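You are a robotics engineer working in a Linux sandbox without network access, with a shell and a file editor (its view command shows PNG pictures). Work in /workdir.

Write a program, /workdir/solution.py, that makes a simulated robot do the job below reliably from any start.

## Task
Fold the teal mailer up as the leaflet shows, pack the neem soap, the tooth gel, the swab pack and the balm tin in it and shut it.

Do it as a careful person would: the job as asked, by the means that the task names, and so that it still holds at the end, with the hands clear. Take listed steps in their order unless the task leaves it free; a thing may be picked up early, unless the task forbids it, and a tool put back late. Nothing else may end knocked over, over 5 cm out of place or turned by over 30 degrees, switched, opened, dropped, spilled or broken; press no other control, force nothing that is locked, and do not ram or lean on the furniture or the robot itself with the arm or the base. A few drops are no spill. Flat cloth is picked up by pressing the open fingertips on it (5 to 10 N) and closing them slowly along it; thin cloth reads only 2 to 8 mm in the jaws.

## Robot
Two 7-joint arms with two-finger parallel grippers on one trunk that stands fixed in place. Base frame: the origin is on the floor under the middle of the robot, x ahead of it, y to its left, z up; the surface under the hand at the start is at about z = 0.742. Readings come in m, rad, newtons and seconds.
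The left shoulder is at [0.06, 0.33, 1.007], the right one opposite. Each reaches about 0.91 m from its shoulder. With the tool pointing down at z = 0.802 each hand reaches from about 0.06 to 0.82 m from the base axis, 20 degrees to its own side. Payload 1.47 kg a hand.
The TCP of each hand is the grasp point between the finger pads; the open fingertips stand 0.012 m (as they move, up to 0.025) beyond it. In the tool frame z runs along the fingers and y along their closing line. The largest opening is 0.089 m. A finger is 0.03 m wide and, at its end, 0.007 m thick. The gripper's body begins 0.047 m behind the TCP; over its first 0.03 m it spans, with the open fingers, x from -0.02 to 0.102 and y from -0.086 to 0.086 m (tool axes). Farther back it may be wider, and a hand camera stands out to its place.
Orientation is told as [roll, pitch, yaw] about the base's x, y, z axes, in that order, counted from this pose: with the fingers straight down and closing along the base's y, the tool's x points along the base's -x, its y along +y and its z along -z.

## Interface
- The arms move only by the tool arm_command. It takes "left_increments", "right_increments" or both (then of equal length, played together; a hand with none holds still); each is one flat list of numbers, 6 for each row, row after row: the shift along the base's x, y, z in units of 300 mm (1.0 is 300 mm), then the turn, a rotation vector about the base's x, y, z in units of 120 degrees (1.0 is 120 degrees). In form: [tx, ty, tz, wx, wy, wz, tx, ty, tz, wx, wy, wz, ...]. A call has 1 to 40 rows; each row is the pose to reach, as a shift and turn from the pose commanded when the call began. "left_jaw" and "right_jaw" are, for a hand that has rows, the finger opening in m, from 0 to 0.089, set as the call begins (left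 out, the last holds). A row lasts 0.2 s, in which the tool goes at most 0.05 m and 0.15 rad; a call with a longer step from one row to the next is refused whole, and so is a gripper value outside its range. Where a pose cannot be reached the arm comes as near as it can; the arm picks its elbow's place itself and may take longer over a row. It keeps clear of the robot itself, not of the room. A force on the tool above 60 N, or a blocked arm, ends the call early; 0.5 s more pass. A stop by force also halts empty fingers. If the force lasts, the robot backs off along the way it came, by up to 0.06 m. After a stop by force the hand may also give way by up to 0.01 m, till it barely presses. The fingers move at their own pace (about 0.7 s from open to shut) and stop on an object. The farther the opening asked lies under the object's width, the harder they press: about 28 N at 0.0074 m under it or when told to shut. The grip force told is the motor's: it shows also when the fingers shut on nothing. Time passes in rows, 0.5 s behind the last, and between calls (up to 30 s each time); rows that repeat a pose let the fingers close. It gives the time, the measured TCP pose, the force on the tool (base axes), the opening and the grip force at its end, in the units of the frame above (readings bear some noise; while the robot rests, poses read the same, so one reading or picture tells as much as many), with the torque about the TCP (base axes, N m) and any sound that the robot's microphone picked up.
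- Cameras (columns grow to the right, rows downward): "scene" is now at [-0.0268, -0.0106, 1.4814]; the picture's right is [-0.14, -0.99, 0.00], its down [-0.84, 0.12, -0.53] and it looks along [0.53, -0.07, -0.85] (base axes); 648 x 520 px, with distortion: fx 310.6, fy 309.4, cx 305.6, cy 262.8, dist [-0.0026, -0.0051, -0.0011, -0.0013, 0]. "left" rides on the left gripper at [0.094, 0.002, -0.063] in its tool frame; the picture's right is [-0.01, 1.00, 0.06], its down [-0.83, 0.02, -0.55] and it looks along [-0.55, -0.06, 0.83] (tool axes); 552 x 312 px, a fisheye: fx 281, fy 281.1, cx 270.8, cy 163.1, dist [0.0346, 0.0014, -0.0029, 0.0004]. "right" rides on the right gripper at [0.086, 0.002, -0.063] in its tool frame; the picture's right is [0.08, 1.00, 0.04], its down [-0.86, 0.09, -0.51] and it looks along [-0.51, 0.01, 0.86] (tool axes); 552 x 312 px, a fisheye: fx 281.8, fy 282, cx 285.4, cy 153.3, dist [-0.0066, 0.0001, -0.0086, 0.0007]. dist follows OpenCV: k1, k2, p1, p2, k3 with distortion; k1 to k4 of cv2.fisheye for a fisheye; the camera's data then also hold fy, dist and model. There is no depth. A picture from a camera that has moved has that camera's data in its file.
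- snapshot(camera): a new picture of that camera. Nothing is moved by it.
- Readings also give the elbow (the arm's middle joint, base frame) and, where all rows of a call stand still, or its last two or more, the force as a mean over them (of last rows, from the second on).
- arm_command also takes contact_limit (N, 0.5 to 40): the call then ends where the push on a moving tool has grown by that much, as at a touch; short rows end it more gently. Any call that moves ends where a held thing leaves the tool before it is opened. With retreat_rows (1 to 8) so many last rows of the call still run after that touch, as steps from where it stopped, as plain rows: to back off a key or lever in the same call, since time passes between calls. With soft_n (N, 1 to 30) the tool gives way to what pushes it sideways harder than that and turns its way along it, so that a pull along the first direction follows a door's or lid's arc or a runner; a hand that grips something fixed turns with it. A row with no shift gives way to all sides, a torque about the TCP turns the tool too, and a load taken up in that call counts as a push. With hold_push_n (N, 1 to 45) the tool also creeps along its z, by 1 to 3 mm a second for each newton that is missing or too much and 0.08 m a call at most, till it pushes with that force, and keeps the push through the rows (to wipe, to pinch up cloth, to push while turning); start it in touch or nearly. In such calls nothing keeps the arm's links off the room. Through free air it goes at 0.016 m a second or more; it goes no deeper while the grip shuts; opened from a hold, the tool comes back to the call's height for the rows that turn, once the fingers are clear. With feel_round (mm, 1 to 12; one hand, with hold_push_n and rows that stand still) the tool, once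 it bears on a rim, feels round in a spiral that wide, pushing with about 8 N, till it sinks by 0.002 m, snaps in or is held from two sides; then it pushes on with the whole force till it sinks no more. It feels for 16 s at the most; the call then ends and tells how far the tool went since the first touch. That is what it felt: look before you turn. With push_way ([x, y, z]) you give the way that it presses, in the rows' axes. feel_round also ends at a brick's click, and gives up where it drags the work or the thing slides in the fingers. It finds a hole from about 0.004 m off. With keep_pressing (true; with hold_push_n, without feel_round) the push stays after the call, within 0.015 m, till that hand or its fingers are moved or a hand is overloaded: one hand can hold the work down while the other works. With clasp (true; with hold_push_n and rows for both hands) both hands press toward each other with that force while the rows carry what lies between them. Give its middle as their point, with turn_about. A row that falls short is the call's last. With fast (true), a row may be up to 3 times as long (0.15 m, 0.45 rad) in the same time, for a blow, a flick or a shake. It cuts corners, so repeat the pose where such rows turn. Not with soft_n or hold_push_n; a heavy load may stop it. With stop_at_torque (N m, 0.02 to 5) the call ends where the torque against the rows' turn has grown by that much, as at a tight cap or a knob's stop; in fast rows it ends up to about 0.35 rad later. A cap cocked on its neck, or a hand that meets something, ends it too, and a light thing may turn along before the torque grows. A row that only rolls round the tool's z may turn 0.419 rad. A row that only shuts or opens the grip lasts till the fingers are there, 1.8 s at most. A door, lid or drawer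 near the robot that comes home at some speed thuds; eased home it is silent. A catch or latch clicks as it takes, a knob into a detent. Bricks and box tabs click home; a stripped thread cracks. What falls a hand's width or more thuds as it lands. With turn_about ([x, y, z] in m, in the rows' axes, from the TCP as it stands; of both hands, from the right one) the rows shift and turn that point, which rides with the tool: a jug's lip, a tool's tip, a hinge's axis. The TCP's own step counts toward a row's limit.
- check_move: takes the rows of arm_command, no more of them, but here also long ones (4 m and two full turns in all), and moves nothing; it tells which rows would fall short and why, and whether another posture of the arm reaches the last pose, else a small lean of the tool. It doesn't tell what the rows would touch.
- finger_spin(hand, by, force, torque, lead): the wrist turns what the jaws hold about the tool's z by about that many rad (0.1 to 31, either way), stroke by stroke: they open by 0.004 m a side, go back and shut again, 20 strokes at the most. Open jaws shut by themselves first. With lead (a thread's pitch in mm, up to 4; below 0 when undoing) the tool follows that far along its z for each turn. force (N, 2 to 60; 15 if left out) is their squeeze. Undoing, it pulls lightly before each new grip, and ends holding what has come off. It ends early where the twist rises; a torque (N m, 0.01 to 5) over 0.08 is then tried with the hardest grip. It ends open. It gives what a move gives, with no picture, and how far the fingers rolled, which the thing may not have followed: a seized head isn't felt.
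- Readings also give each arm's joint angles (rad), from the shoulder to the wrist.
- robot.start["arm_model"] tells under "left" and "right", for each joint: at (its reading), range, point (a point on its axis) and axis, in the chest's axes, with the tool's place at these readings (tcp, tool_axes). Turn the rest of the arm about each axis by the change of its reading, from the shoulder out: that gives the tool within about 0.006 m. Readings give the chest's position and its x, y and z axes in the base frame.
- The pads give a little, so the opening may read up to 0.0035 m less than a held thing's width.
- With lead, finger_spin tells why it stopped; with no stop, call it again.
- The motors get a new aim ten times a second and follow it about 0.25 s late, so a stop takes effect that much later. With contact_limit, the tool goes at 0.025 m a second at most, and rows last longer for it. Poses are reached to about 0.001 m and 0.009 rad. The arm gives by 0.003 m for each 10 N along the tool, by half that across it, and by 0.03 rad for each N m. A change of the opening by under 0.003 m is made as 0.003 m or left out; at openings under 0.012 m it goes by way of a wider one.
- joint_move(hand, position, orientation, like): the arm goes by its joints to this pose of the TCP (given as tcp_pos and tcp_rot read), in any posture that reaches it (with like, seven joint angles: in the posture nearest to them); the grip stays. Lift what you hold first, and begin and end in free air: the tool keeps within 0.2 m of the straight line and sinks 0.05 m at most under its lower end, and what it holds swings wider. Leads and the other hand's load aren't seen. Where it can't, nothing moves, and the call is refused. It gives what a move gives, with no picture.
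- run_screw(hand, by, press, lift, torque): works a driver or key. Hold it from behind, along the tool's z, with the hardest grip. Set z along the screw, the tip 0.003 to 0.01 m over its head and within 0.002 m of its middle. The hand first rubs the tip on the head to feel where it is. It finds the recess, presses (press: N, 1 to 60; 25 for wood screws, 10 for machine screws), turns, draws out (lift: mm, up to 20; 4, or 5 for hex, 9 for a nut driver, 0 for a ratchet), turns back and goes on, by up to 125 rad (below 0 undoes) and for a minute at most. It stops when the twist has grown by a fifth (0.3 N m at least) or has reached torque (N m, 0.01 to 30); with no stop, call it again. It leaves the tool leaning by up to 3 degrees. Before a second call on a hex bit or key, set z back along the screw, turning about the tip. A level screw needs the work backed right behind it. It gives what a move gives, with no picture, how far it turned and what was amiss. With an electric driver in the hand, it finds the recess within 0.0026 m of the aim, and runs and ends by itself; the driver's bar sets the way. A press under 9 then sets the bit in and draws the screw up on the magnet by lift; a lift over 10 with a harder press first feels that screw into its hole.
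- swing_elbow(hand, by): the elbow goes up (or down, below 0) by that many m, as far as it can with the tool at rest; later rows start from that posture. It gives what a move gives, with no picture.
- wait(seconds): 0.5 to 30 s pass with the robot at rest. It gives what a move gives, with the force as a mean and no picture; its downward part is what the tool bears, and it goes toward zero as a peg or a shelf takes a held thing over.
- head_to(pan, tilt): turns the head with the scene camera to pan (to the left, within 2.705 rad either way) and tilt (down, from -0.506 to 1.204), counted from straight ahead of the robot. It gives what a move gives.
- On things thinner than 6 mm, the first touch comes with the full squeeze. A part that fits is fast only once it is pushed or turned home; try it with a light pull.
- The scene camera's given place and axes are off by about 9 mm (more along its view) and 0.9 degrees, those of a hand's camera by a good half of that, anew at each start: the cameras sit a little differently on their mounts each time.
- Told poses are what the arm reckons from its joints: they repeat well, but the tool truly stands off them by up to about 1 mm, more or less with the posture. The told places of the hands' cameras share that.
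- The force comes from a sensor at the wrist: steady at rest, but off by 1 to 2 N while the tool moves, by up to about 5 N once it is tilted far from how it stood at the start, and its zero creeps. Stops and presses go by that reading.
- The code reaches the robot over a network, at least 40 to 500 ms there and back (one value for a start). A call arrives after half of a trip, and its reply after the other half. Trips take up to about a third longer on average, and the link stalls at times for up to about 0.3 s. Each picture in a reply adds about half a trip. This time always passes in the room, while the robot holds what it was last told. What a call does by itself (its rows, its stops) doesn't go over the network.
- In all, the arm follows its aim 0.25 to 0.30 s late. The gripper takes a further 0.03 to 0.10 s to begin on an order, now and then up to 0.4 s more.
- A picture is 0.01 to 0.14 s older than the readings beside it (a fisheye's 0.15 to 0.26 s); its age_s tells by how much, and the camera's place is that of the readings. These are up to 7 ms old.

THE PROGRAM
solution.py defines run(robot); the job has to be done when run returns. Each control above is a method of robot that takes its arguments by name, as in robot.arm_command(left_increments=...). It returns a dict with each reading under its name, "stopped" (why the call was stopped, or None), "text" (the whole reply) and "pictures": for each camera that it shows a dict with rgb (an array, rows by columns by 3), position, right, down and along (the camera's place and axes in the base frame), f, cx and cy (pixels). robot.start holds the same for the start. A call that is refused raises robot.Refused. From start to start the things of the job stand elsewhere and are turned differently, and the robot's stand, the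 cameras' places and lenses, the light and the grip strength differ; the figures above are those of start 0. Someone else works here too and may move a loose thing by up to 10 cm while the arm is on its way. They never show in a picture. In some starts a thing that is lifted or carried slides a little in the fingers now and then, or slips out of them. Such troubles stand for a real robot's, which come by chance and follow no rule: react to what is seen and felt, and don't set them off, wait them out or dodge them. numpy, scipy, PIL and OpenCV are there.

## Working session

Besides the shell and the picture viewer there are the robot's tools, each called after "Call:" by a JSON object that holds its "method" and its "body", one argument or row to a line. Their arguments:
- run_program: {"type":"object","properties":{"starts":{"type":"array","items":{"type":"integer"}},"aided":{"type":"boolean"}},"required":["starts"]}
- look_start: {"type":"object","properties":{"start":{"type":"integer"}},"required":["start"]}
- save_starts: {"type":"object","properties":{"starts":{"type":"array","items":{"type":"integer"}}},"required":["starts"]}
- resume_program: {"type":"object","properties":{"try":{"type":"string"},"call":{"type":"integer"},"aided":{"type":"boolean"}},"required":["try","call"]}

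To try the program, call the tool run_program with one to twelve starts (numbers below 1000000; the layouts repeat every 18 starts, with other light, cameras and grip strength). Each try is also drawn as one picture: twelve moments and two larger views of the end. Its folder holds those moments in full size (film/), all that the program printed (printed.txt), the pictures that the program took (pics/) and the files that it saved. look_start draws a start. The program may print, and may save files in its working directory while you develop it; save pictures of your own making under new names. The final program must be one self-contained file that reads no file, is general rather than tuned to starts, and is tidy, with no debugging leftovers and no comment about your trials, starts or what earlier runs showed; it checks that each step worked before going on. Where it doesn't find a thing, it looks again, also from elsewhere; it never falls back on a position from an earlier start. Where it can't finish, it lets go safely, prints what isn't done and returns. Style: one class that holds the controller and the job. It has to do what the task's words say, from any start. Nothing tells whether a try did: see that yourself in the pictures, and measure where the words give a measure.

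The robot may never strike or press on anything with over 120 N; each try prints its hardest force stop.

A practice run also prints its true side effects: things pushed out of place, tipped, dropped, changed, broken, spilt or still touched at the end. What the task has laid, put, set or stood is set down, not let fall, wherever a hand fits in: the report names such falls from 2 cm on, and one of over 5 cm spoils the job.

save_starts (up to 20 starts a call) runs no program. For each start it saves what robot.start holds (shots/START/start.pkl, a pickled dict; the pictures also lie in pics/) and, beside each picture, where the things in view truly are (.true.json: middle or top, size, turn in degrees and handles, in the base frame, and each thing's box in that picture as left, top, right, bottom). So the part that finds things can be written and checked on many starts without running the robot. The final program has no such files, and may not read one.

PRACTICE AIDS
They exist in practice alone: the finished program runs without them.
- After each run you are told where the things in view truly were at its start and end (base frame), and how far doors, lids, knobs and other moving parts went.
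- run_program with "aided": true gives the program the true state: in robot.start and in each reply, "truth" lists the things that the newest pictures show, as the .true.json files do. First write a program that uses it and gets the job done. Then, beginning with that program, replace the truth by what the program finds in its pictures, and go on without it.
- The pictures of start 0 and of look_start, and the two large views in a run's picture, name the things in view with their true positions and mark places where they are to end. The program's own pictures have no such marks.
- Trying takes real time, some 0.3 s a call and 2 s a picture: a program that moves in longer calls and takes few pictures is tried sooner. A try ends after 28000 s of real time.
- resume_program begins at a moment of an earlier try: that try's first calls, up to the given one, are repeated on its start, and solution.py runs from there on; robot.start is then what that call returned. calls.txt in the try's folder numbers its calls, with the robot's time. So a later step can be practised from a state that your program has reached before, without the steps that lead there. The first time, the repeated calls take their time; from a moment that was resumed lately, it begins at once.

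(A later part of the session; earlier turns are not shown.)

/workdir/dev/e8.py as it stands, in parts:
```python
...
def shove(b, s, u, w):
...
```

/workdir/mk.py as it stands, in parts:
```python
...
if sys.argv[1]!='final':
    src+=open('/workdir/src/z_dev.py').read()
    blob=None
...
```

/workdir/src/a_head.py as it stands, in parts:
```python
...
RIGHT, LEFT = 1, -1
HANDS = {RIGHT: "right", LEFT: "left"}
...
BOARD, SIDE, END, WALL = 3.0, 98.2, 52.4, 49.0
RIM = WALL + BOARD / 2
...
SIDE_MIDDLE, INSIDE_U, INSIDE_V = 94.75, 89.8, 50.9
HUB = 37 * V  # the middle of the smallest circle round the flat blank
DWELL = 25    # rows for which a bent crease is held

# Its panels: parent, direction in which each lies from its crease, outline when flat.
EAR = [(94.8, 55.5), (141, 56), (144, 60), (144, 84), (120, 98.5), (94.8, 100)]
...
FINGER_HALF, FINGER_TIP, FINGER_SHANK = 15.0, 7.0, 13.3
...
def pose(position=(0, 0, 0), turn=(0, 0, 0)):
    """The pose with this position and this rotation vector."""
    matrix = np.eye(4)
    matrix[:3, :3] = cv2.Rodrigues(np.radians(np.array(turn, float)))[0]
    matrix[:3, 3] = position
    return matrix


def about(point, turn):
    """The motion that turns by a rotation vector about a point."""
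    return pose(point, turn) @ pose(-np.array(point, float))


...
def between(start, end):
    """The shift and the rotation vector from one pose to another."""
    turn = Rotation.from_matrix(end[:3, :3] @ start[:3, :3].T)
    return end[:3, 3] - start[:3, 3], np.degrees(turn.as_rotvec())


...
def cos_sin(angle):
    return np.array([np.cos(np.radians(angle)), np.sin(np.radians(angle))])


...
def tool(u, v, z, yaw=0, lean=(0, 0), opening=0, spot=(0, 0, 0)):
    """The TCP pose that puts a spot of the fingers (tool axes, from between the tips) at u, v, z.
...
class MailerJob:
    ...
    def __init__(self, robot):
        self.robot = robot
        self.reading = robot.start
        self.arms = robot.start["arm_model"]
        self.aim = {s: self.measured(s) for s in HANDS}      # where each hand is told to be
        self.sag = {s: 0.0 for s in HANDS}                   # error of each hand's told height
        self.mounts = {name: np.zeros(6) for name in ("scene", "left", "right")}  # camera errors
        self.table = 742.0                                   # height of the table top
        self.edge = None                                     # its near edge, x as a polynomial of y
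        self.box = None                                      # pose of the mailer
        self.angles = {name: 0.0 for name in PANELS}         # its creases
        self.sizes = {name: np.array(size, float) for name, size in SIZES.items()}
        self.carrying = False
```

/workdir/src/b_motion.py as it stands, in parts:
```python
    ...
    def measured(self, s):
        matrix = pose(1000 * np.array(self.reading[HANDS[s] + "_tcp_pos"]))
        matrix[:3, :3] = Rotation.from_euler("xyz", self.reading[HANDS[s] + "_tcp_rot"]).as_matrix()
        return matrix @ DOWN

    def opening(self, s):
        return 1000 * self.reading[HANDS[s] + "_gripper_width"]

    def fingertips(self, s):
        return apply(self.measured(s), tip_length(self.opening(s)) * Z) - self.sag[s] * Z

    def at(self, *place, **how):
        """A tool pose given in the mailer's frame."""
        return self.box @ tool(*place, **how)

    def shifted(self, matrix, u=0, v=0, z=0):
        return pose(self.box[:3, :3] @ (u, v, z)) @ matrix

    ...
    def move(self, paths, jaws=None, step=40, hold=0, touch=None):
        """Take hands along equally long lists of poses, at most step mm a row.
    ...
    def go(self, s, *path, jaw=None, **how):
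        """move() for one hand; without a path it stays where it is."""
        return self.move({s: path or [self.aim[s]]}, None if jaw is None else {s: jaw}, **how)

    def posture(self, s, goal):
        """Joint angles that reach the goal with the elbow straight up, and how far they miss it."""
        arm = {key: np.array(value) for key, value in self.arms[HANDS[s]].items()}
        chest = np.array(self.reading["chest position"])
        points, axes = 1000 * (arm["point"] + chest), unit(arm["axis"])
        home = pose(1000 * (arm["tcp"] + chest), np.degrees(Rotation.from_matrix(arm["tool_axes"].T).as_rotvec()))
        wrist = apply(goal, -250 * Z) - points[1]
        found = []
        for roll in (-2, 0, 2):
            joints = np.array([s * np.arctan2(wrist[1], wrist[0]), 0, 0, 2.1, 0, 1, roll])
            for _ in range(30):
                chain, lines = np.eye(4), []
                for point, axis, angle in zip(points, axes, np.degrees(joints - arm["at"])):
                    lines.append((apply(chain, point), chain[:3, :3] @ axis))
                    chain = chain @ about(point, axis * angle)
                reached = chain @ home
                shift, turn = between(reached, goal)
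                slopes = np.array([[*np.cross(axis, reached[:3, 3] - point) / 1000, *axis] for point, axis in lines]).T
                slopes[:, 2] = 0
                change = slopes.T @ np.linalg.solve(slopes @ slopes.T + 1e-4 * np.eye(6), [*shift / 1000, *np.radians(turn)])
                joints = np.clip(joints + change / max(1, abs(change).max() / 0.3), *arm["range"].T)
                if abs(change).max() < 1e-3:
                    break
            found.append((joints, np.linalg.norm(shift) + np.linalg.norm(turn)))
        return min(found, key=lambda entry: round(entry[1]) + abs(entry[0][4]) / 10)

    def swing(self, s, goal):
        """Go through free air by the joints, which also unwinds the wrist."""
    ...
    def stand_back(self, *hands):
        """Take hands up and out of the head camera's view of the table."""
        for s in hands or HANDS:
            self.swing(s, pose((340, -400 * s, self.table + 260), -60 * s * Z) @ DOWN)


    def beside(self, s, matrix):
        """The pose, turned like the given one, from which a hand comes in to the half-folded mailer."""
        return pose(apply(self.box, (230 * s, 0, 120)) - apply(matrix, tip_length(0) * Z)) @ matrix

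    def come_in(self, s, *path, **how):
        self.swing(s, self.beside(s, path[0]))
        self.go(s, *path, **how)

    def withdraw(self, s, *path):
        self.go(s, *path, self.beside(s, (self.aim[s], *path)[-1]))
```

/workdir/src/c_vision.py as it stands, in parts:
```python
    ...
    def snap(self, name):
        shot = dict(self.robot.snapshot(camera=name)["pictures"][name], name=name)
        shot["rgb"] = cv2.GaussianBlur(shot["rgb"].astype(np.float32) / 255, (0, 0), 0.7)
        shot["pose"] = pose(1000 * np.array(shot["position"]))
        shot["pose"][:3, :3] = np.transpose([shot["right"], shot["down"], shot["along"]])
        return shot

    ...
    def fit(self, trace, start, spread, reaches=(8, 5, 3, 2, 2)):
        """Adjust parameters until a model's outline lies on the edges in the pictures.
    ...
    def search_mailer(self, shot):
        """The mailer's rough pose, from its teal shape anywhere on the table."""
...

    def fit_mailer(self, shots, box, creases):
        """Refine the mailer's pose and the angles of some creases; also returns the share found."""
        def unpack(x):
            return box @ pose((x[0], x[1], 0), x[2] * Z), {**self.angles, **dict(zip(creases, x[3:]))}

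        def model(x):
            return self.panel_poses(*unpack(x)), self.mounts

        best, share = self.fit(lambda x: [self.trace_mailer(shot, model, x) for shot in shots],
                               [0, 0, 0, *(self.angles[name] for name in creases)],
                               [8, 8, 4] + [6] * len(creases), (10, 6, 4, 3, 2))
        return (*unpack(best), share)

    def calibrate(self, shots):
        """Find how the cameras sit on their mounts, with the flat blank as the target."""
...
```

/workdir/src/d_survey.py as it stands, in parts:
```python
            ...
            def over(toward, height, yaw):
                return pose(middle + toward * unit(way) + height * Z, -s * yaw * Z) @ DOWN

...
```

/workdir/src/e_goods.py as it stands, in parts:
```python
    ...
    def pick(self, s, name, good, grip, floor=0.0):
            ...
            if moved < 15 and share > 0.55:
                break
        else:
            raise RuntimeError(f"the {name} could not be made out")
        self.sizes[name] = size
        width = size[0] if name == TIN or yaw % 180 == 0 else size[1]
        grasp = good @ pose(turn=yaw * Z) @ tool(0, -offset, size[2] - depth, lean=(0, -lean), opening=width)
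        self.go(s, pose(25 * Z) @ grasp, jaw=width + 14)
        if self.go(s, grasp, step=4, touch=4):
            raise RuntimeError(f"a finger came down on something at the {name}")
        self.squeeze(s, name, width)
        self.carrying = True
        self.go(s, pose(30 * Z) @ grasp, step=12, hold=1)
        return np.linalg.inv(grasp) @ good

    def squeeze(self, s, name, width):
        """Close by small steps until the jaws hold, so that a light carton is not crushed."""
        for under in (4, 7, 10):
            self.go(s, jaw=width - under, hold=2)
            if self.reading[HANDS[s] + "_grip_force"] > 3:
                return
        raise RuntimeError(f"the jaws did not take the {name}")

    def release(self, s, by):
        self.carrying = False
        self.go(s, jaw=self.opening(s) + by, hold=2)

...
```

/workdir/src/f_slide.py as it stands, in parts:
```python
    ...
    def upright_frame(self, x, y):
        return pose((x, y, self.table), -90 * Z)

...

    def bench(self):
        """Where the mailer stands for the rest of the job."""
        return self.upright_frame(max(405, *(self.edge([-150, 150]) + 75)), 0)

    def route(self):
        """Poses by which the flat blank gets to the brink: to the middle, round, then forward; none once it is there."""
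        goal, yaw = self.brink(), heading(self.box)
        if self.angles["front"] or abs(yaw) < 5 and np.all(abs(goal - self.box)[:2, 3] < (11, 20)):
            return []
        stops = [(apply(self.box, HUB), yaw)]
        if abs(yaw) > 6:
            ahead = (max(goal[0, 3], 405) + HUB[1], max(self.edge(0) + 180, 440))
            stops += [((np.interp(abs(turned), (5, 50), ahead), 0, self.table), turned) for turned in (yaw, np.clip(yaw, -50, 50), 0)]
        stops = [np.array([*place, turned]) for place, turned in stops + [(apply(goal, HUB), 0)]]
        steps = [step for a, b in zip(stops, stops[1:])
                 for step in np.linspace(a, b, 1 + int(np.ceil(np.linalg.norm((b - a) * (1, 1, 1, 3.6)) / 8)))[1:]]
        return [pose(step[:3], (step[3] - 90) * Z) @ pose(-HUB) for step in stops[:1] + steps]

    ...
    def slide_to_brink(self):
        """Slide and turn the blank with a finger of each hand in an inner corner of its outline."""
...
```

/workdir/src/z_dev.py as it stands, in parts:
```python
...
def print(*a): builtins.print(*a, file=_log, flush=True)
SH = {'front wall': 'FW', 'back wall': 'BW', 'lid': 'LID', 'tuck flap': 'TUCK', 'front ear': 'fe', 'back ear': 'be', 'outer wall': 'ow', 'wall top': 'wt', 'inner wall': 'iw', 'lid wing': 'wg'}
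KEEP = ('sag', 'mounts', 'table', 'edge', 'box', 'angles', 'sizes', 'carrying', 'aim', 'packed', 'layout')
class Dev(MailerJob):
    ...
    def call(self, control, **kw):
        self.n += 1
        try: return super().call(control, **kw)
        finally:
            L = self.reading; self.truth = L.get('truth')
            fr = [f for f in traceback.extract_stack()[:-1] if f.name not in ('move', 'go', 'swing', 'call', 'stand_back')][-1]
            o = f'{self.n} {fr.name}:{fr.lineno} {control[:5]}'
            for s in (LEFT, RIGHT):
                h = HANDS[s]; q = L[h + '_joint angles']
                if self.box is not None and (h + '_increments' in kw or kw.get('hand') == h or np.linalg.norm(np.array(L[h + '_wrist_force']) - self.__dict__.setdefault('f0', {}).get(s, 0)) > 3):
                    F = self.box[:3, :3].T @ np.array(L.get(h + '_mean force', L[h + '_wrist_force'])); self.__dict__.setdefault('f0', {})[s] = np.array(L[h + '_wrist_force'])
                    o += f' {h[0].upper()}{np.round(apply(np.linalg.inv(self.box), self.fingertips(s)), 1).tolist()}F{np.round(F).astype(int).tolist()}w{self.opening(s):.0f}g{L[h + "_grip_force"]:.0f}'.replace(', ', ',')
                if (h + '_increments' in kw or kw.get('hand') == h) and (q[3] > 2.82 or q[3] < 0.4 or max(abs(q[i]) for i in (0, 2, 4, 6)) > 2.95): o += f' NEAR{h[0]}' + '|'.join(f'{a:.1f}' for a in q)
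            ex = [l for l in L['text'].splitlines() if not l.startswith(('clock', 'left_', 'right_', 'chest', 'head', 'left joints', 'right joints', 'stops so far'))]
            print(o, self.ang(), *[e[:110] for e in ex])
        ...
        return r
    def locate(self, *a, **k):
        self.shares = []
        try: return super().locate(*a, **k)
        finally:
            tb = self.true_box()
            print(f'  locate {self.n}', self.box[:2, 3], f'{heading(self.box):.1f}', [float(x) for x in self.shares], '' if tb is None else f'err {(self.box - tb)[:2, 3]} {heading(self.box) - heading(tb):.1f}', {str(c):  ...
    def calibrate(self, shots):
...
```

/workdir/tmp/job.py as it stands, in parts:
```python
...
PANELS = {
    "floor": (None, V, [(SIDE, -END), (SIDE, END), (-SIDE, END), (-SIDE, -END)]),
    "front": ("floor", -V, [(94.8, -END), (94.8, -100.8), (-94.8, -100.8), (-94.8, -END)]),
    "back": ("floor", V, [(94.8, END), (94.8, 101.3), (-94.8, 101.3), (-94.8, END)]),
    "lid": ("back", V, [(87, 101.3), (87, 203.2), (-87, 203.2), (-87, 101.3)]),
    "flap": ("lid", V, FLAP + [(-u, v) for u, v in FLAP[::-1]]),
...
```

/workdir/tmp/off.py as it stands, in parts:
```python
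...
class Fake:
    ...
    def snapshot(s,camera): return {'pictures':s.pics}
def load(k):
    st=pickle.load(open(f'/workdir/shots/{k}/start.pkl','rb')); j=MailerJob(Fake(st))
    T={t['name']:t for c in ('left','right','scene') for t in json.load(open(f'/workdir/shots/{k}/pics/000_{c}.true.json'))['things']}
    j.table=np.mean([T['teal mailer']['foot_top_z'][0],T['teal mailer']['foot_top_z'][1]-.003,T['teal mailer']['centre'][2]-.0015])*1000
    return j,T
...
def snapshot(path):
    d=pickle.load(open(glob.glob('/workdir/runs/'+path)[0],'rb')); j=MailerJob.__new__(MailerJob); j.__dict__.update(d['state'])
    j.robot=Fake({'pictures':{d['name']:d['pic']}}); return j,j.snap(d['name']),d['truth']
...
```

```bash
cd /workdir; cat > tmp/v3.py <<'E'
import sys; sys.path.insert(0,'tmp')
from off import *
for run,later in (('040_start5',['040_start5','042_start5','046_start5']),('049_start0',['049_start0']),('049_start14',['049_start14'])):
    fs=sorted(glob.glob(f'runs/{run}/s0[0-3][0-9]_*.pkl'))[1:8]
    shots=[snapshot(f[5:])[1] for f in fs]; j,_,T=snapshot(fs[-1][5:]); j.__dict__.update(pickle.load(open(f'runs/{run}/state33.pkl','rb')))
    j.mounts={k:np.zeros(6) for k in j.mounts}; j.box=j.search_mailer(shots[0]); sh=j.calibrate(shots)
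    tb=[t for t in T if t['name']=='teal mailer'][0]; print(run,'calib',sh,j.box[:2,3]-np.array(tb['centre'][:2])*1000)
    E=[]
    for r in later:
      for p in sorted(glob.glob(f'runs/{r}/s1[0-9][0-9]_scene.pkl')):
        k,shot,T=snapshot(p[5:]); k.mounts=j.mounts
        if not k.angles['front'] or '040_start5/s122' in p: continue
        tb=[t for t in T if t['name']=='teal mailer'][0]
        if k.angles['back']>50: k.angles['back ear',1]=k.angles['back ear',-1]=-14
        cr=[n for n in PANELS if k.angles[n]%90 and n not in('lid','flap')]
        b,a,share=k.fit_mailer([shot],k.box,cr); print('  ',b[:2,3]-np.array(tb['centre'][:2])*1000,f'{share:.2f}',[round(a[c]) for c in cr])
E
python tmp/v3.py
```

```text
040_start5 calib 0.9492466296590008 [-0.74  1.57]
   [ 0.03 -0.12] 0.98 [82, -12, -12]
   [0.71 0.15] 0.97 [82, 79, -13, -6, -13, -5]
   [-0.11 -0.13] 0.88 [83, 74, 82, -14, -13, -6]
   [ 0.3  -0.64] 0.95 [81, 32, -13, -13]
   [ 0.13 -0.4 ] 0.93 [82, 86, -13, -11, -13, -12]
   [0.03 0.11] 0.92 [81, 92, -12, -26, -13, -26]
049_start0 calib 0.9334955393349554 [ 0.47 -0.42]
   [ 0.28 -0.34] 0.97 [80, -9, -9]
   [ 1.52 -0.98] 0.95 [79, 32, -9, -9]
   [ 1.05 -0.63] 0.95 [80, 85, -9, -10, -9, -10]
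   [ 1.23 -1.08] 0.88 [79, 93, -9, -23, -10, -25]
049_start14 calib 0.9240816326530612 [ 0.33 -0.31]
```

```bash
cd /workdir; cat > tmp/ed.py <<'E'
class F:
    def __init__(s,p): s.p='/workdir/src/'+p; s.s=open(s.p).read()
    def rep(s,a,b):
        assert s.s.count(a)>=1,a; s.s=s.s.replace(a,b); s.w(); return s
    def cut(s,a,b,new):
        i=s.s.index(a); k=s.s.index(b,i) if b else len(s.s); s.s=s.s[:i]+new+s.s[k:]; s.w(); return s
    def add(s,new): s.s+=new; s.w(); return s
    def w(s): open(s.p,'w').write(s.s)
E
cat > src/g_fold.py <<'E'

    # ------------------------------------------------------------------ folding the tray

    def pressing(self, u, v, z, **how):
        """at() for a hand that holds the card down: it draws back as it presses, so as not to shove."""
        return self.at(u, v + 0.4 * min(z - BOARD, 0), z, **how)

    @staticmethod
    def wall_states(wall):
        return [{wall: angle, **{(wall + " ear", s): -15 * (angle > 80) for s in HANDS}} for angle in (0, 15, 32, 50, 70, 87)]

    def fold_front(self):
        """The left hand holds the floor down; a right finger lifts the overhanging wall and bends it over."""
        def hold(z):
            return self.pressing(0, 25, z, yaw=180, lean=(-30, 12), spot=(FINGER_HALF, -FINGER_TIP, 0))

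        def under(angle):
            c, n = cos_sin(angle)
            if angle > 80:
                return self.at(25, -END - 40 * c - 1.5 * n, 1.5 + 40 * n - 1.5 * c, yaw=180, lean=(8, 0),
                               spot=(FINGER_HALF, FINGER_TIP, 0))
            return self.at(25, -END - 48.5 * c, 1.5 + 48.5 * n, yaw=180, lean=(8, -np.interp(angle, (20, 60), (20, 0))),
                           spot=(FINGER_HALF, 0, -np.interp(angle, (0, 50), (28, 10))))

        self.slide_to_brink()
        self.swing(LEFT, hold(100))
        self.go(LEFT, hold(20), jaw=0, step=25)
        self.go(LEFT, hold(-14), step=5, hold=2)
        self.confirm_place()
        self.swing(RIGHT, self.at(50, -125, 90, yaw=180, lean=(8, 0)))
        self.go(RIGHT, self.shifted(under(0), v=-17, z=40), jaw=0, step=25)
        self.reach(RIGHT, self.shifted(under(0), v=-15))
        self.go(RIGHT, *map(under, range(0, 156, 5)), step=10, hold=DWELL)
        self.go(RIGHT, *map(under, range(135, 64, -10)))
        self.move({LEFT: [hold(100)], RIGHT: [self.shifted(self.aim[RIGHT], u=20, v=-10, z=80)]})
        self.stand_back()
        self.locate(*self.wall_states("front"))
        if self.angles["front"] < 72:
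            raise RuntimeError("the front wall does not stand")

    def take_front(self, s, lean=35):
        """Grip the front wall, leaning out of the other hand's way, and set the mailer on the bench."""
        def grip(z):
            return self.box @ about((0, -END, BOARD / 2), 3 * U) @ tool(30 * s, -END, z, yaw=-90 * s, lean=(lean * s, 0))

        self.swing(s, self.beside(s, grip(70)))
        self.locate()
        self.go(s, grip(70), jaw=40)
        self.reach(s, grip(26))
        self.go(s, jaw=0, hold=3)
        if not 1 < self.opening(s) < 2 * BOARD:
            raise RuntimeError("the front wall is not in the jaws")
        self.confirm_place()
        goal, self.box = self.bench() @ np.linalg.inv(self.box) @ self.aim[s], self.bench()
        self.go(s, pose(4 * Z) @ self.aim[s], pose(4 * Z) @ goal, pose(-2 * Z) @ goal, step=20)

    def leave_front(self, s):
        self.go(s, pose(2 * Z) @ self.aim[s], jaw=30, hold=2)
        self.withdraw(s, pose(55 * Z) @ self.aim[s])

    def lever(self, angle):
        """The right fingers, nearly level, behind the lid when the back wall is at this angle."""
        c, n = cos_sin(angle + min(0.8 * angle, 10))
        clear = 1.5 + max(7 * n + 15 * abs(c), 13 * n + 8 * abs(c)) + 8 * max(c, 0)
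        v, z = (END, 1.5) + WALL * cos_sin(angle) + (122 * c + clear * n, 122 * n - clear * c)
        return self.at(62, v, z, yaw=-90, lean=(70, 0))

    def lift_lid(self):
        """Tip the blank by its front wall to get the right fingers under the lid, and break the back crease."""
        def hold(z):
            return self.pressing(0, 2, z, yaw=90, lean=(-15, 0), spot=-FINGER_HALF * U)

        self.take_front(LEFT, lean=5)
        held = np.linalg.inv(self.box) @ pose(2 * Z) @ self.aim[LEFT]
        self.go(LEFT, self.box @ about(-150 * U, -20 * V) @ held, step=20)
        self.swing(RIGHT, self.at(200, 200, 130, yaw=-90, lean=(55, 0)))
        self.go(RIGHT, *(self.at(u, 227, 32, yaw=-90, lean=(70, 0)) for u in (150, 62)), jaw=0, step=25, hold=1)
        self.go(LEFT, self.box @ about(-END * V, 11 * U) @ held, step=20, hold=1)
        self.go(LEFT, jaw=40, hold=3)
        self.go(LEFT, pose(55 * Z) @ self.aim[LEFT])
        self.go(LEFT, hold(75), hold(25), jaw=0)
        self.go(LEFT, hold(-8), step=4, hold=2)
        self.go(RIGHT, *map(self.lever, range(20, 76, 5)), hold=2)
        self.go(RIGHT, *map(self.lever, range(65, 20, -10)), self.shifted(self.lever(25), u=120))
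        self.withdraw(LEFT, hold(80))
        self.locate(*self.wall_states("back"))
        if self.angles["back"] < 24:
            raise RuntimeError("the lid was not lifted")

    def fold_back(self):
        """Lever the back wall over by the lid, then press it down near its crease until it stays upright."""
        def hold(z):
            return self.pressing(-186, 0, z, yaw=90, lean=(-35, 0), opening=70, spot=-FINGER_HALF * U)

        def press(angle, along):
            c, n = cos_sin(angle)
            return self.at(0, END + along * c + 1.5 * n, 1.5 + along * n - 1.5 * c, yaw=-90,
                           lean=(np.interp(along, (70, 110, 140), (10, 30, 60)), 0), spot=(-FINGER_HALF, -FINGER_TIP, 0))

        if np.linalg.norm(between(self.box, self.bench())[0]) > 20:
            self.take_front(LEFT)
            self.leave_front(LEFT)
        self.come_in(LEFT, hold(20), jaw=70)
        self.go(LEFT, hold(-7), step=4, hold=2)
        self.confirm_place()
        start = int(self.angles["back"]) - 10
        inward = [press(134, along) for along in (140, 110, 70, 40)]
        self.swing(RIGHT, self.shifted(self.lever(start), u=120, z=30))
        self.go(RIGHT, self.shifted(self.lever(start), u=100), jaw=0)
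        self.go(RIGHT, *map(self.lever, range(start, 131, 4)), *inward, step=20)
        for angle in range(160, 190, 2):
            self.go(RIGHT, press(angle, 40), step=5, hold=1)
            if self.measured(RIGHT)[2, 3] - self.sag[RIGHT] < press(self.overbend, 40)[2, 3]:
                break
        self.go(RIGHT, hold=DWELL)
        self.go(RIGHT, *inward[::-1], *map(self.lever, range(120, 60, -10)))
        self.withdraw(RIGHT, self.shifted(self.lever(60), u=130))
        self.withdraw(LEFT, hold(40))
        self.locate(*self.wall_states("back"))
        if self.angles["back"] < 86:
            self.overbend += 3 * (self.angles["back"] > 78)
            raise RuntimeError("the back wall does not stand")

    def fold_ears(self, s):
        """One hand holds the front wall; the other pushes the two ears on its side round."""
        def push(end, angle, gap=0):
            c, n = cos_sin(angle)
            along, clear = np.interp(angle, (90, 135), (32, 40)), 5.4 * abs(n) + 15 * abs(c) + 1.5 + gap
            return self.at(s * (SIDE_MIDDLE + along * c + clear * n), end * (54 - along * n + clear * c), 13,
                           yaw=-12 * s, lean=(48 * s, 0))

        self.take_front(-s)
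        self.swing(s, self.beside(s, push(1, 0)))
        for end in (-1, 1):
            self.go(s, self.shifted(push(end, -35, 18), u=70 * s), push(end, -35, 12), jaw=0)
            self.go(s, *(push(end, angle) for angle in range(-30, 151, 15)), push(end, 157 + 2 * end), hold=DWELL)
            self.go(s, *(push(end, angle) for angle in range(120, 59, -20)), self.shifted(push(end, 60), u=50 * s))
        self.withdraw(s)
        self.leave_front(-s)
        ears = ("front ear", s), ("back ear", s)
        self.locate(*({ears[0]: front, ears[1]: back} for front in (89, 45, -15) for back in (89, 45, -15)))
        if min(self.angles[ear] for ear in ears) < 65:
            raise RuntimeError(f"the {HANDS[s]} ears do not stand in")

    def right_back(self, s):
        """Nudge the back wall, which the ears' folding has pushed out, to just short of upright."""
        def behind_wing(u, gap):
            return self.at(u * s, END + 17 + gap, 105, yaw=-12 * s, lean=(48 * s, 0))

        self.come_in(s, behind_wing(190, 25), behind_wing(100, 25), jaw=0)
        self.go(s, behind_wing(100, 0), step=6, hold=3)
        self.withdraw(s, behind_wing(100, 25), behind_wing(190, 25))

    def raise_side(self, s):
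        """The other hand, which holds the mailer, tips it so that a finger gets under this side and lifts it."""
        def under(angle, gap=0):
            c, n = cos_sin(angle)
            return self.at(s * (SIDE + gap + 103.5 * c), -3, 1.5 + 103.5 * n, yaw=-90 * s,
                           lean=(s * np.interp(angle, (30, 80), (35, 5)), 0),
                           spot=(FINGER_HALF, 0, -np.interp(angle, (15, 40), (8, 15))))

        held = self.aim[-s]
        self.swing(s, self.beside(s, under(20)))
        self.go(-s, self.box @ about(-100 * s * U, -9 * s * V) @ np.linalg.inv(self.box) @ pose(2 * Z) @ held)
        self.go(s, under(16, 20), under(16, -3), jaw=0, step=20, hold=2)
        self.go(-s, pose(-2 * Z) @ held, step=4, hold=2)
        self.go(s, *map(under, range(20, 106, 5)), hold=2)
        self.go(s, *map(under, range(90, 39, -10)), under(40, 30))

    def astride(self, s, u, z, opening=36):
        """Jaws across a side wall, with the inner finger's pad at u."""
        return self.at(s * (u + opening / 2), -8, z, lean=(0, -6), opening=opening)

    def roll_side(self, s):
        """Roll the inner wall over the ears with one finger while the other backs the outer wall."""
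        def arc(angle):
            c, n = cos_sin(angle)
            along = np.interp(angle, (0, 90), (42, 31.5))
            return self.astride(s, 96.5 + FINGER_TIP - along * n + 1.5 * c, RIM + along * c + 1.5 * n)

        self.go(s, self.astride(s, 200, 62), jaw=36)
        self.go(s, self.astride(s, 167, 62), self.astride(s, 137, 85), arc(0), step=15, hold=2)
        self.go(s, *map(arc, range(10, 91, 10)), hold=2)
        self.go(s, self.astride(s, 72, 46), self.astride(s, 73, 18), step=5, hold=2)

    def latch(self, s, z=8, out=2, up=4):
        self.go(s, self.astride(s, 82, 12, 18), jaw=18, hold=3)
        self.go(s, self.astride(s, INSIDE_U + out, z, 10), jaw=0, hold=4)
        self.go(s, self.astride(s, INSIDE_U + out, z + up, 10), hold=4)
        self.go(s, self.astride(s, INSIDE_U, z - 2, 10), hold=10)

    def press_top(self, s):
        self.go(s, self.astride(s, INSIDE_U, 12, 10), jaw=24, hold=3)
        self.go(s, self.astride(s, INSIDE_U, 64, 10))
        self.go(s, self.astride(s, INSIDE_U, 60, 10), jaw=0, hold=3)
        self.go(s, self.astride(s, INSIDE_U, 38, 10), step=3, hold=5)
        self.withdraw(s, self.astride(s, INSIDE_U, 80, 10))
        self.leave_front(-s)
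        self.locate(*(dict(zip([(name, s) for name in ("outer", "top", "inner")], state))
                      for state in ((90, 90, 90), (50, 40, 65), (46, 10, 0), (0, 0, 0))))
        if self.angles["outer", s] != 90:
            raise RuntimeError(f"the {HANDS[s]} wall did not lock")
E
cat > src/y_job.py <<'E'

    # ------------------------------------------------------------------ the job

    def let_go(self):
        """Set down what is carried, open the jaws and draw both hands clear."""
        for s in HANDS:
            if self.fingertips(s)[2] > self.table + 220:
                continue
            try:
                if self.carrying == s:
                    self.go(s, pose((self.table - self.fingertips(s)[2]) * Z) @ self.aim[s], step=4, touch=3)
                self.release(s, 14)
                backed = self.aim[s] @ pose(-90 * Z)
                self.go(s, backed, pose(40 * Z) @ backed, step=15)
            except RuntimeError as trouble:
                self.carrying = None
                print(f"while letting go: {trouble}")
        self.stand_back()

    def attempt(self, step, *arguments):
        """Run a step; if it goes wrong, let go and try it again."""
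        for tries_left in range(TRIES - 1, -1, -1):
            try:
                return step(*arguments)
            except RuntimeError as trouble:
                self.let_go()
                if not tries_left:
                    raise
                print(f"{trouble}; trying again")
E
python - <<'E'
import sys; sys.path.insert(0,'tmp')
from ed import F
F('a_head.py').rep("DWELL = 25    # rows for which a bent crease is held\n","DWELL = 25    # rows for which a bent crease is held\nTRIES = 5     # for each step of the job\n").rep("        self.carrying = False\n","        self.overbend = 159                                  # how far the back wall is pressed over\n        self.carrying = None                                 # the hand that holds a good\n")
F('b_motion.py').rep("    def posture(self",'''    def reach(self, s, *path):
        """Go slowly where nothing should be in the way."""
        if self.go(s, *path, step=5, touch=6):
            raise RuntimeError(f"the {HANDS[s]} hand met something on its way")

    def posture(self''')
F('e_goods.py').rep("self.carrying = True","self.carrying = s").rep("        self.carrying = False\n","        if self.carrying == s:\n            self.carrying = None\n").cut("        if self.go(s, grasp, step=4, touch=4):","        self.squeeze(s","        self.reach(s, grasp)\n")
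f=F('c_vision.py')
f.rep("def fit_mailer(self, shots, box, creases):\n        \"\"\"Refine the mailer's pose and the angles of some creases; also returns the share found.\"\"\"\n",
"def fit_mailer(self, shots, box, angles):\n        \"\"\"Refine the mailer's pose and the angles of its half-folded creases; also returns the share found.\"\"\"\n        creases = [name for name, angle in angles.items() if angle % 90]\n\n")
f.rep("{**self.angles, **dict(zip(creases, x[3:]))}","{**angles, **dict(zip(creases, x[3:]))}").rep("*(self.angles[name] for name in creases)","*(angles[name] for name in creases)")
F('d_survey.py').cut("    def locate(",None,'''    def locate(self, *states, hands=()):
        """Measure where the mailer is and which of some states (crease angles) it is in."""
        for _ in range(2):
            shots = [self.snap(name) for name in ("scene", *(HANDS[s] for s in hands))]

            def best_fit(start):
                return max((self.fit_mailer(shots, start, {**self.angles, **state}) for state in states or [{}]),
                           key=lambda fit: fit[2])

            box, angles, share = best_fit(self.box)
            if share < 0.85:
                elsewhere = best_fit(self.search_mailer(shots[0]))
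                box, angles, share = elsewhere if elsewhere[2] > share + 0.05 else (box, angles, share)
            if share > 0.45:
                self.box = box
                self.angles.update({name: angles[name] for name in ("back", *(states[0] if states else ()))})
                return
        raise RuntimeError("the mailer does not look as it should")

    def confirm_place(self):
        """Once a hand is on the mailer, make sure that nobody moved it meanwhile."""
        expected = self.box
        self.locate()
        shift, turn = between(expected, self.box)
        if np.linalg.norm(shift) > 8 or np.linalg.norm(turn) > 4:
            raise RuntimeError("the mailer has moved")
''')
F('f_slide.py').cut("    def bench(","    def route(",'''    def bench(self):
        """Where the mailer stands for the rest of the job: farther out once its lid is off the table."""
        roomy = min(self.edge(0) + 190, 470) if self.angles["back"] > 60 else 405
        return self.upright_frame(max(roomy, *(self.edge([-150, 150]) + 75)), 0)

''').rep('if self.angles["front"] or abs','if self.angles["front"] > 40 or abs')
f=F('z_dev.py')
f.rep("{str(c): round(self.angles[c]) for c in k.get('creases', ())}","[round(self.angles[c]) for c in ('back', *(a[0] if a else ()))]").rep("[float(x) for x in self.shares]","'/'.join(f'{x*100:.0f}' for x in self.shares)")
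f.rep("'stand_back')]","'stand_back', 'reach', 'withdraw', 'come_in')]").rep("'packed', 'layout')","'packed', 'layout', 'overbend')")
E
./mk.py 'attempt(j.survey); attempt(j.fold_front); attempt(j.lift_lid); attempt(j.fold_back); attempt(j.fold_ears,1); attempt(j.fold_ears,-1); take_front(1); right_back(-1); raise_side(-1); roll_side(-1); latch(-1); press_top(-1); take_front(-1); raise_side(1); roll_side(1); latch(1); press_top(1)'
```

```text
(no output)
```

Call:
{"method": "run_program", "body": {
  "starts": [14,0],
  "aided": true
}}

```text
start 14: the program ran to its end; ended at 161 s after 108 calls; force stops 0; side effects: none; picture: runs/050_start14/film.png
truly, at the start (base frame, m): teal mailer middle [0.453, -0.065, 0.732], turned -63.0 degrees; neem soap middle [0.355, -0.4, 0.741], turned -89.0 degrees; teal mailer inside top [0.457, -0.063, 0.734], turned -63.0 degrees; tooth gel middle [0.536, 0.314, 0.741], turned -144.0 degrees; swab pack middle [0.545, -0.289, 0.74], turned 166.0 degrees; balm tin middle [0.349, 0.164, 0.739], turned 13.0 degrees; teal mailer left back ear middle [0.468, 0.074, 0.732], turned to 0.0 degrees (shut 90.0, open 0.0); teal mailer right front ear middle [0.439, -0.204, 0.732], turned to -0.0 degrees (shut 90.0, open 0.0); teal mailer left inner wall middle [0.373, 0.094, 0.732], turned to 0.0 degrees (shut 90.0, open 0.0); teal mailer left wall top middle [0.385, 0.07, 0.732], turned to 0.0 degrees (shut 90.0, open 0.0); teal mailer left outer wall middle [0.398, 0.045, 0.732], turned to -0.0 degrees (shut 90.0, open 0.0); teal mailer left lid wing middle [0.543, 0.098, 0.732], turned to 0.0 degrees (shut 90.0, open 0.0); teal mailer right outer wall middle [0.509, -0.175, 0.732], turned to -0.0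 degrees (shut 90.0, open 0.0); teal mailer right wall top middle [0.521, -0.199, 0.732], turned to 0.0 degrees (shut 90.0, open 0.0); teal mailer front wall middle [0.385, -0.099, 0.732], turned to -0.0 degrees (shut 90.0, open 0.0); teal mailer right inner wall middle [0.533, -0.224, 0.732], turned to 0.0 degrees (shut 90.0, open 0.0)
truly, at the end (base frame, m): teal mailer middle [0.453, -0.065, 0.732], turned -63.0 degrees; neem soap middle [0.412, -0.412, 0.741], turned -90.0 degrees; teal mailer inside top [0.457, -0.063, 0.734], turned -63.0 degrees; tooth gel middle [0.536, 0.314, 0.741], turned -144.0 degrees; swab pack middle [0.545, -0.289, 0.74], turned 166.0 degrees; balm tin middle [0.424, 0.344, 0.739], turned 13.0 degrees; teal mailer right front ear middle [0.439, -0.204, 0.732], turned to 0.0 degrees (shut 90.0, open 0.0); teal mailer right inner wall middle [0.533, -0.224, 0.732], turned to -0.0 degrees (shut 90.0, open 0.0); teal mailer right wall top middle [0.521, -0.199, 0.732], turned to -0.0 degrees (shut 90.0, open 0.0); teal mailer right outer wall middle [0.509, -0.175, 0.732], turned to 0.0 degrees (shut 90.0, open 0.0); teal mailer front wall middle [0.385, -0.099, 0.732], turned to 0.0 degrees (shut 90.0, open 0.0); teal mailer left inner wall middle [0.373, 0.094, 0.732], turned to -0.0 degrees (shut 90.0, open 0.0); teal mailer left wall top middle [0.385, 0.07, 0.732], turned to -0.0 degrees (shut 90.0, open 0.0); teal mailer left back ear middle [0.468, 0.074, 0.732], turned to 0.0 degrees (shut 90.0, open 0.0); teal mailer right back ear middle [0.574, -0.136, 0.732], turned to -0.0 degrees (shut 90.0, open 0.0); teal mailer left outer wall middle [0.398, 0.045, 0.732], turned to 0.0 degrees (shut 90.0, open 0.0)
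truly, parts that move: teal mailer left back ear turns from 90 (shut) to 0 (open) degrees: 0 at the start, 0 to 0 on the way, 0 at the end; teal mailer right front ear turns from 90 (shut) to 0 (open) degrees: -0 at the start, -0 to -0 on the way, 0 at the end; teal mailer left inner wall turns from 90 (shut) to 0 (open) degrees: 0 at the start, 0 to 0 on the way, -0 at the end; teal mailer left wall top turns from 90 (shut) to 0 (open) degrees: 0 at the start, 0 to 0 on the way, -0 at the end; teal mailer left outer wall turns from 90 (shut) to 0 (open) degrees: -0 at the start, -0 to -0 on the way, 0 at the end; teal mailer left lid wing turns from 90 (shut) to 0 (open) degrees: 0 at the start, 0 to 0 on the way, 0 at the end; teal mailer right outer wall turns from 90 (shut) to 0 (open) degrees: -0 at the start, -0 to -0 on the way, 0 at the end; teal mailer right wall top turns from 90 (shut) to 0 (open) degrees: 0 at the start, 0 to 0 on the way, -0 at the end

start 0: the program ran to its end; ended at 660 s after 275 calls; force stops 0; side effects: none; picture: runs/050_start0/film.png
truly, at the start (base frame, m): teal mailer middle [0.463, 0.013, 0.744], turned -100.0 degrees; neem soap middle [0.455, -0.401, 0.753], turned 117.0 degrees; teal mailer inside top [0.467, 0.012, 0.745], turned -100.0 degrees; tooth gel middle [0.404, 0.303, 0.753], turned -53.0 degrees; swab pack middle [0.54, -0.229, 0.751], turned -70.0 degrees; balm tin middle [0.566, 0.267, 0.752], turned 33.0 degrees; teal mailer right wall top middle [0.438, -0.136, 0.744], turned to 0.0 degrees (shut 90.0, open 0.0); teal mailer right inner wall middle [0.434, -0.163, 0.744], turned to 0.0 degrees (shut 90.0, open 0.0); teal mailer right outer wall middle [0.443, -0.109, 0.744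], turned to 0.0 degrees (shut 90.0, open 0.0); teal mailer right back ear middle [0.518, -0.116, 0.744], turned to 0.0 degrees (shut 90.0, open 0.0); teal mailer right front ear middle [0.369, -0.091, 0.744], turned to -0.0 degrees (shut 90.0, open 0.0); teal mailer left front ear middle [0.408, 0.141, 0.744], turned to -0.0 degrees (shut 90.0, open 0.0); teal mailer left inner wall middle [0.493, 0.188, 0.744], turned to 0.0 degrees (shut 90.0, open 0.0); teal mailer left wall top middle [0.488, 0.161, 0.744], turned to 0.0 degrees (shut 90.0, open 0.0); teal mailer left outer wall middle [0.483, 0.134, 0.744], turned to 0.0 degrees (shut 90.0, open 0.0); teal mailer right lid wing middle [0.597, -0.116, 0.744], turned to 0.0 degrees (shut 90.0, open 0.0)
truly, at the end (base frame, m): teal mailer middle [0.469, 0.001, 0.744], turned -90.0 degrees; neem soap middle [0.455, -0.401, 0.753], turned 117.0 degrees; teal mailer inside top [0.473, 0.001, 0.745], turned -90.0 degrees; tooth gel middle [0.423, 0.332, 0.753], turned -52.0 degrees; swab pack middle [0.573, -0.404, 0.751], turned -69.0 degrees; balm tin middle [0.564, 0.316, 0.752], turned 33.0 degrees; teal mailer left inner wall middle [0.471, 0.179, 0.744], turned to 0.2 degrees (shut 90.0, open 0.0); teal mailer right inner wall middle [0.468, -0.177, 0.744], turned to 0.0 degrees (shut 90.0, open 0.0); teal mailer left front ear middle [0.412, 0.118, 0.767], turned to -9.8 degrees (shut 90.0, open 0.0); teal mailer left wall top middle [0.47, 0.152, 0.744], turned to -0.2 degrees (shut 90.0, open 0.0); teal mailer right wall top middle [0.468, -0.15, 0.744], turned to 0.0 degrees (shut 90.0, open 0.0); teal mailer right lid wing middle [0.529, -0.104, 0.845], turned to 0.4 degrees (shut 90.0, open 0.0); teal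 mailer left lid wing middle [0.531, 0.105, 0.845], turned to 0.4 degrees (shut 90.0, open 0.0); teal mailer right front ear middle [0.437, -0.094, 0.769], turned to 90.9 degrees (shut 90.0, open 0.0); teal mailer left outer wall middle [0.47, 0.124, 0.744], turned to 0.1 degrees (shut 90.0, open 0.0); teal mailer right outer wall middle [0.469, -0.122, 0.744], turned to 0.0 degrees (shut 90.0, open 0.0)
truly, parts that move: teal mailer right wall top turns from 90 (shut) to 0 (open) degrees: 0 at the start, 0 to 0 on the way, 0 at the end; teal mailer right inner wall turns from 90 (shut) to 0 (open) degrees: 0 at the start, 0 to 0 on the way, 0 at the end; teal mailer right outer wall turns from 90 (shut) to 0 (open) degrees: 0 at the start, 0 to 0.2 on the way, 0 at the end; teal mailer right back ear turns from 90 (shut) to 0 (open) degrees: 0 at the start, -62.1 to 161.9 on the way, 96.7 at the end; teal mailer right front ear turns from 90 (shut) to 0 (open) degrees: -0 at the start, -24.7 to 153 on the way, 90.9 at the end; teal mailer left front ear turns from 90 (shut) to 0 (open) degrees: -0 at the start, -24.7 to 0.1 on the way, -9.8 at the end; teal mailer left inner wall turns from 90 (shut) to 0 (open) degrees: 0 at the start, 0 to 3.3 on the way, 0.2 at the end; teal mailer left wall top turns from 90 (shut) to 0 (open) degrees: 0 at the start, -0.2 to 3.9 on the way, -0.2 at the end
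```

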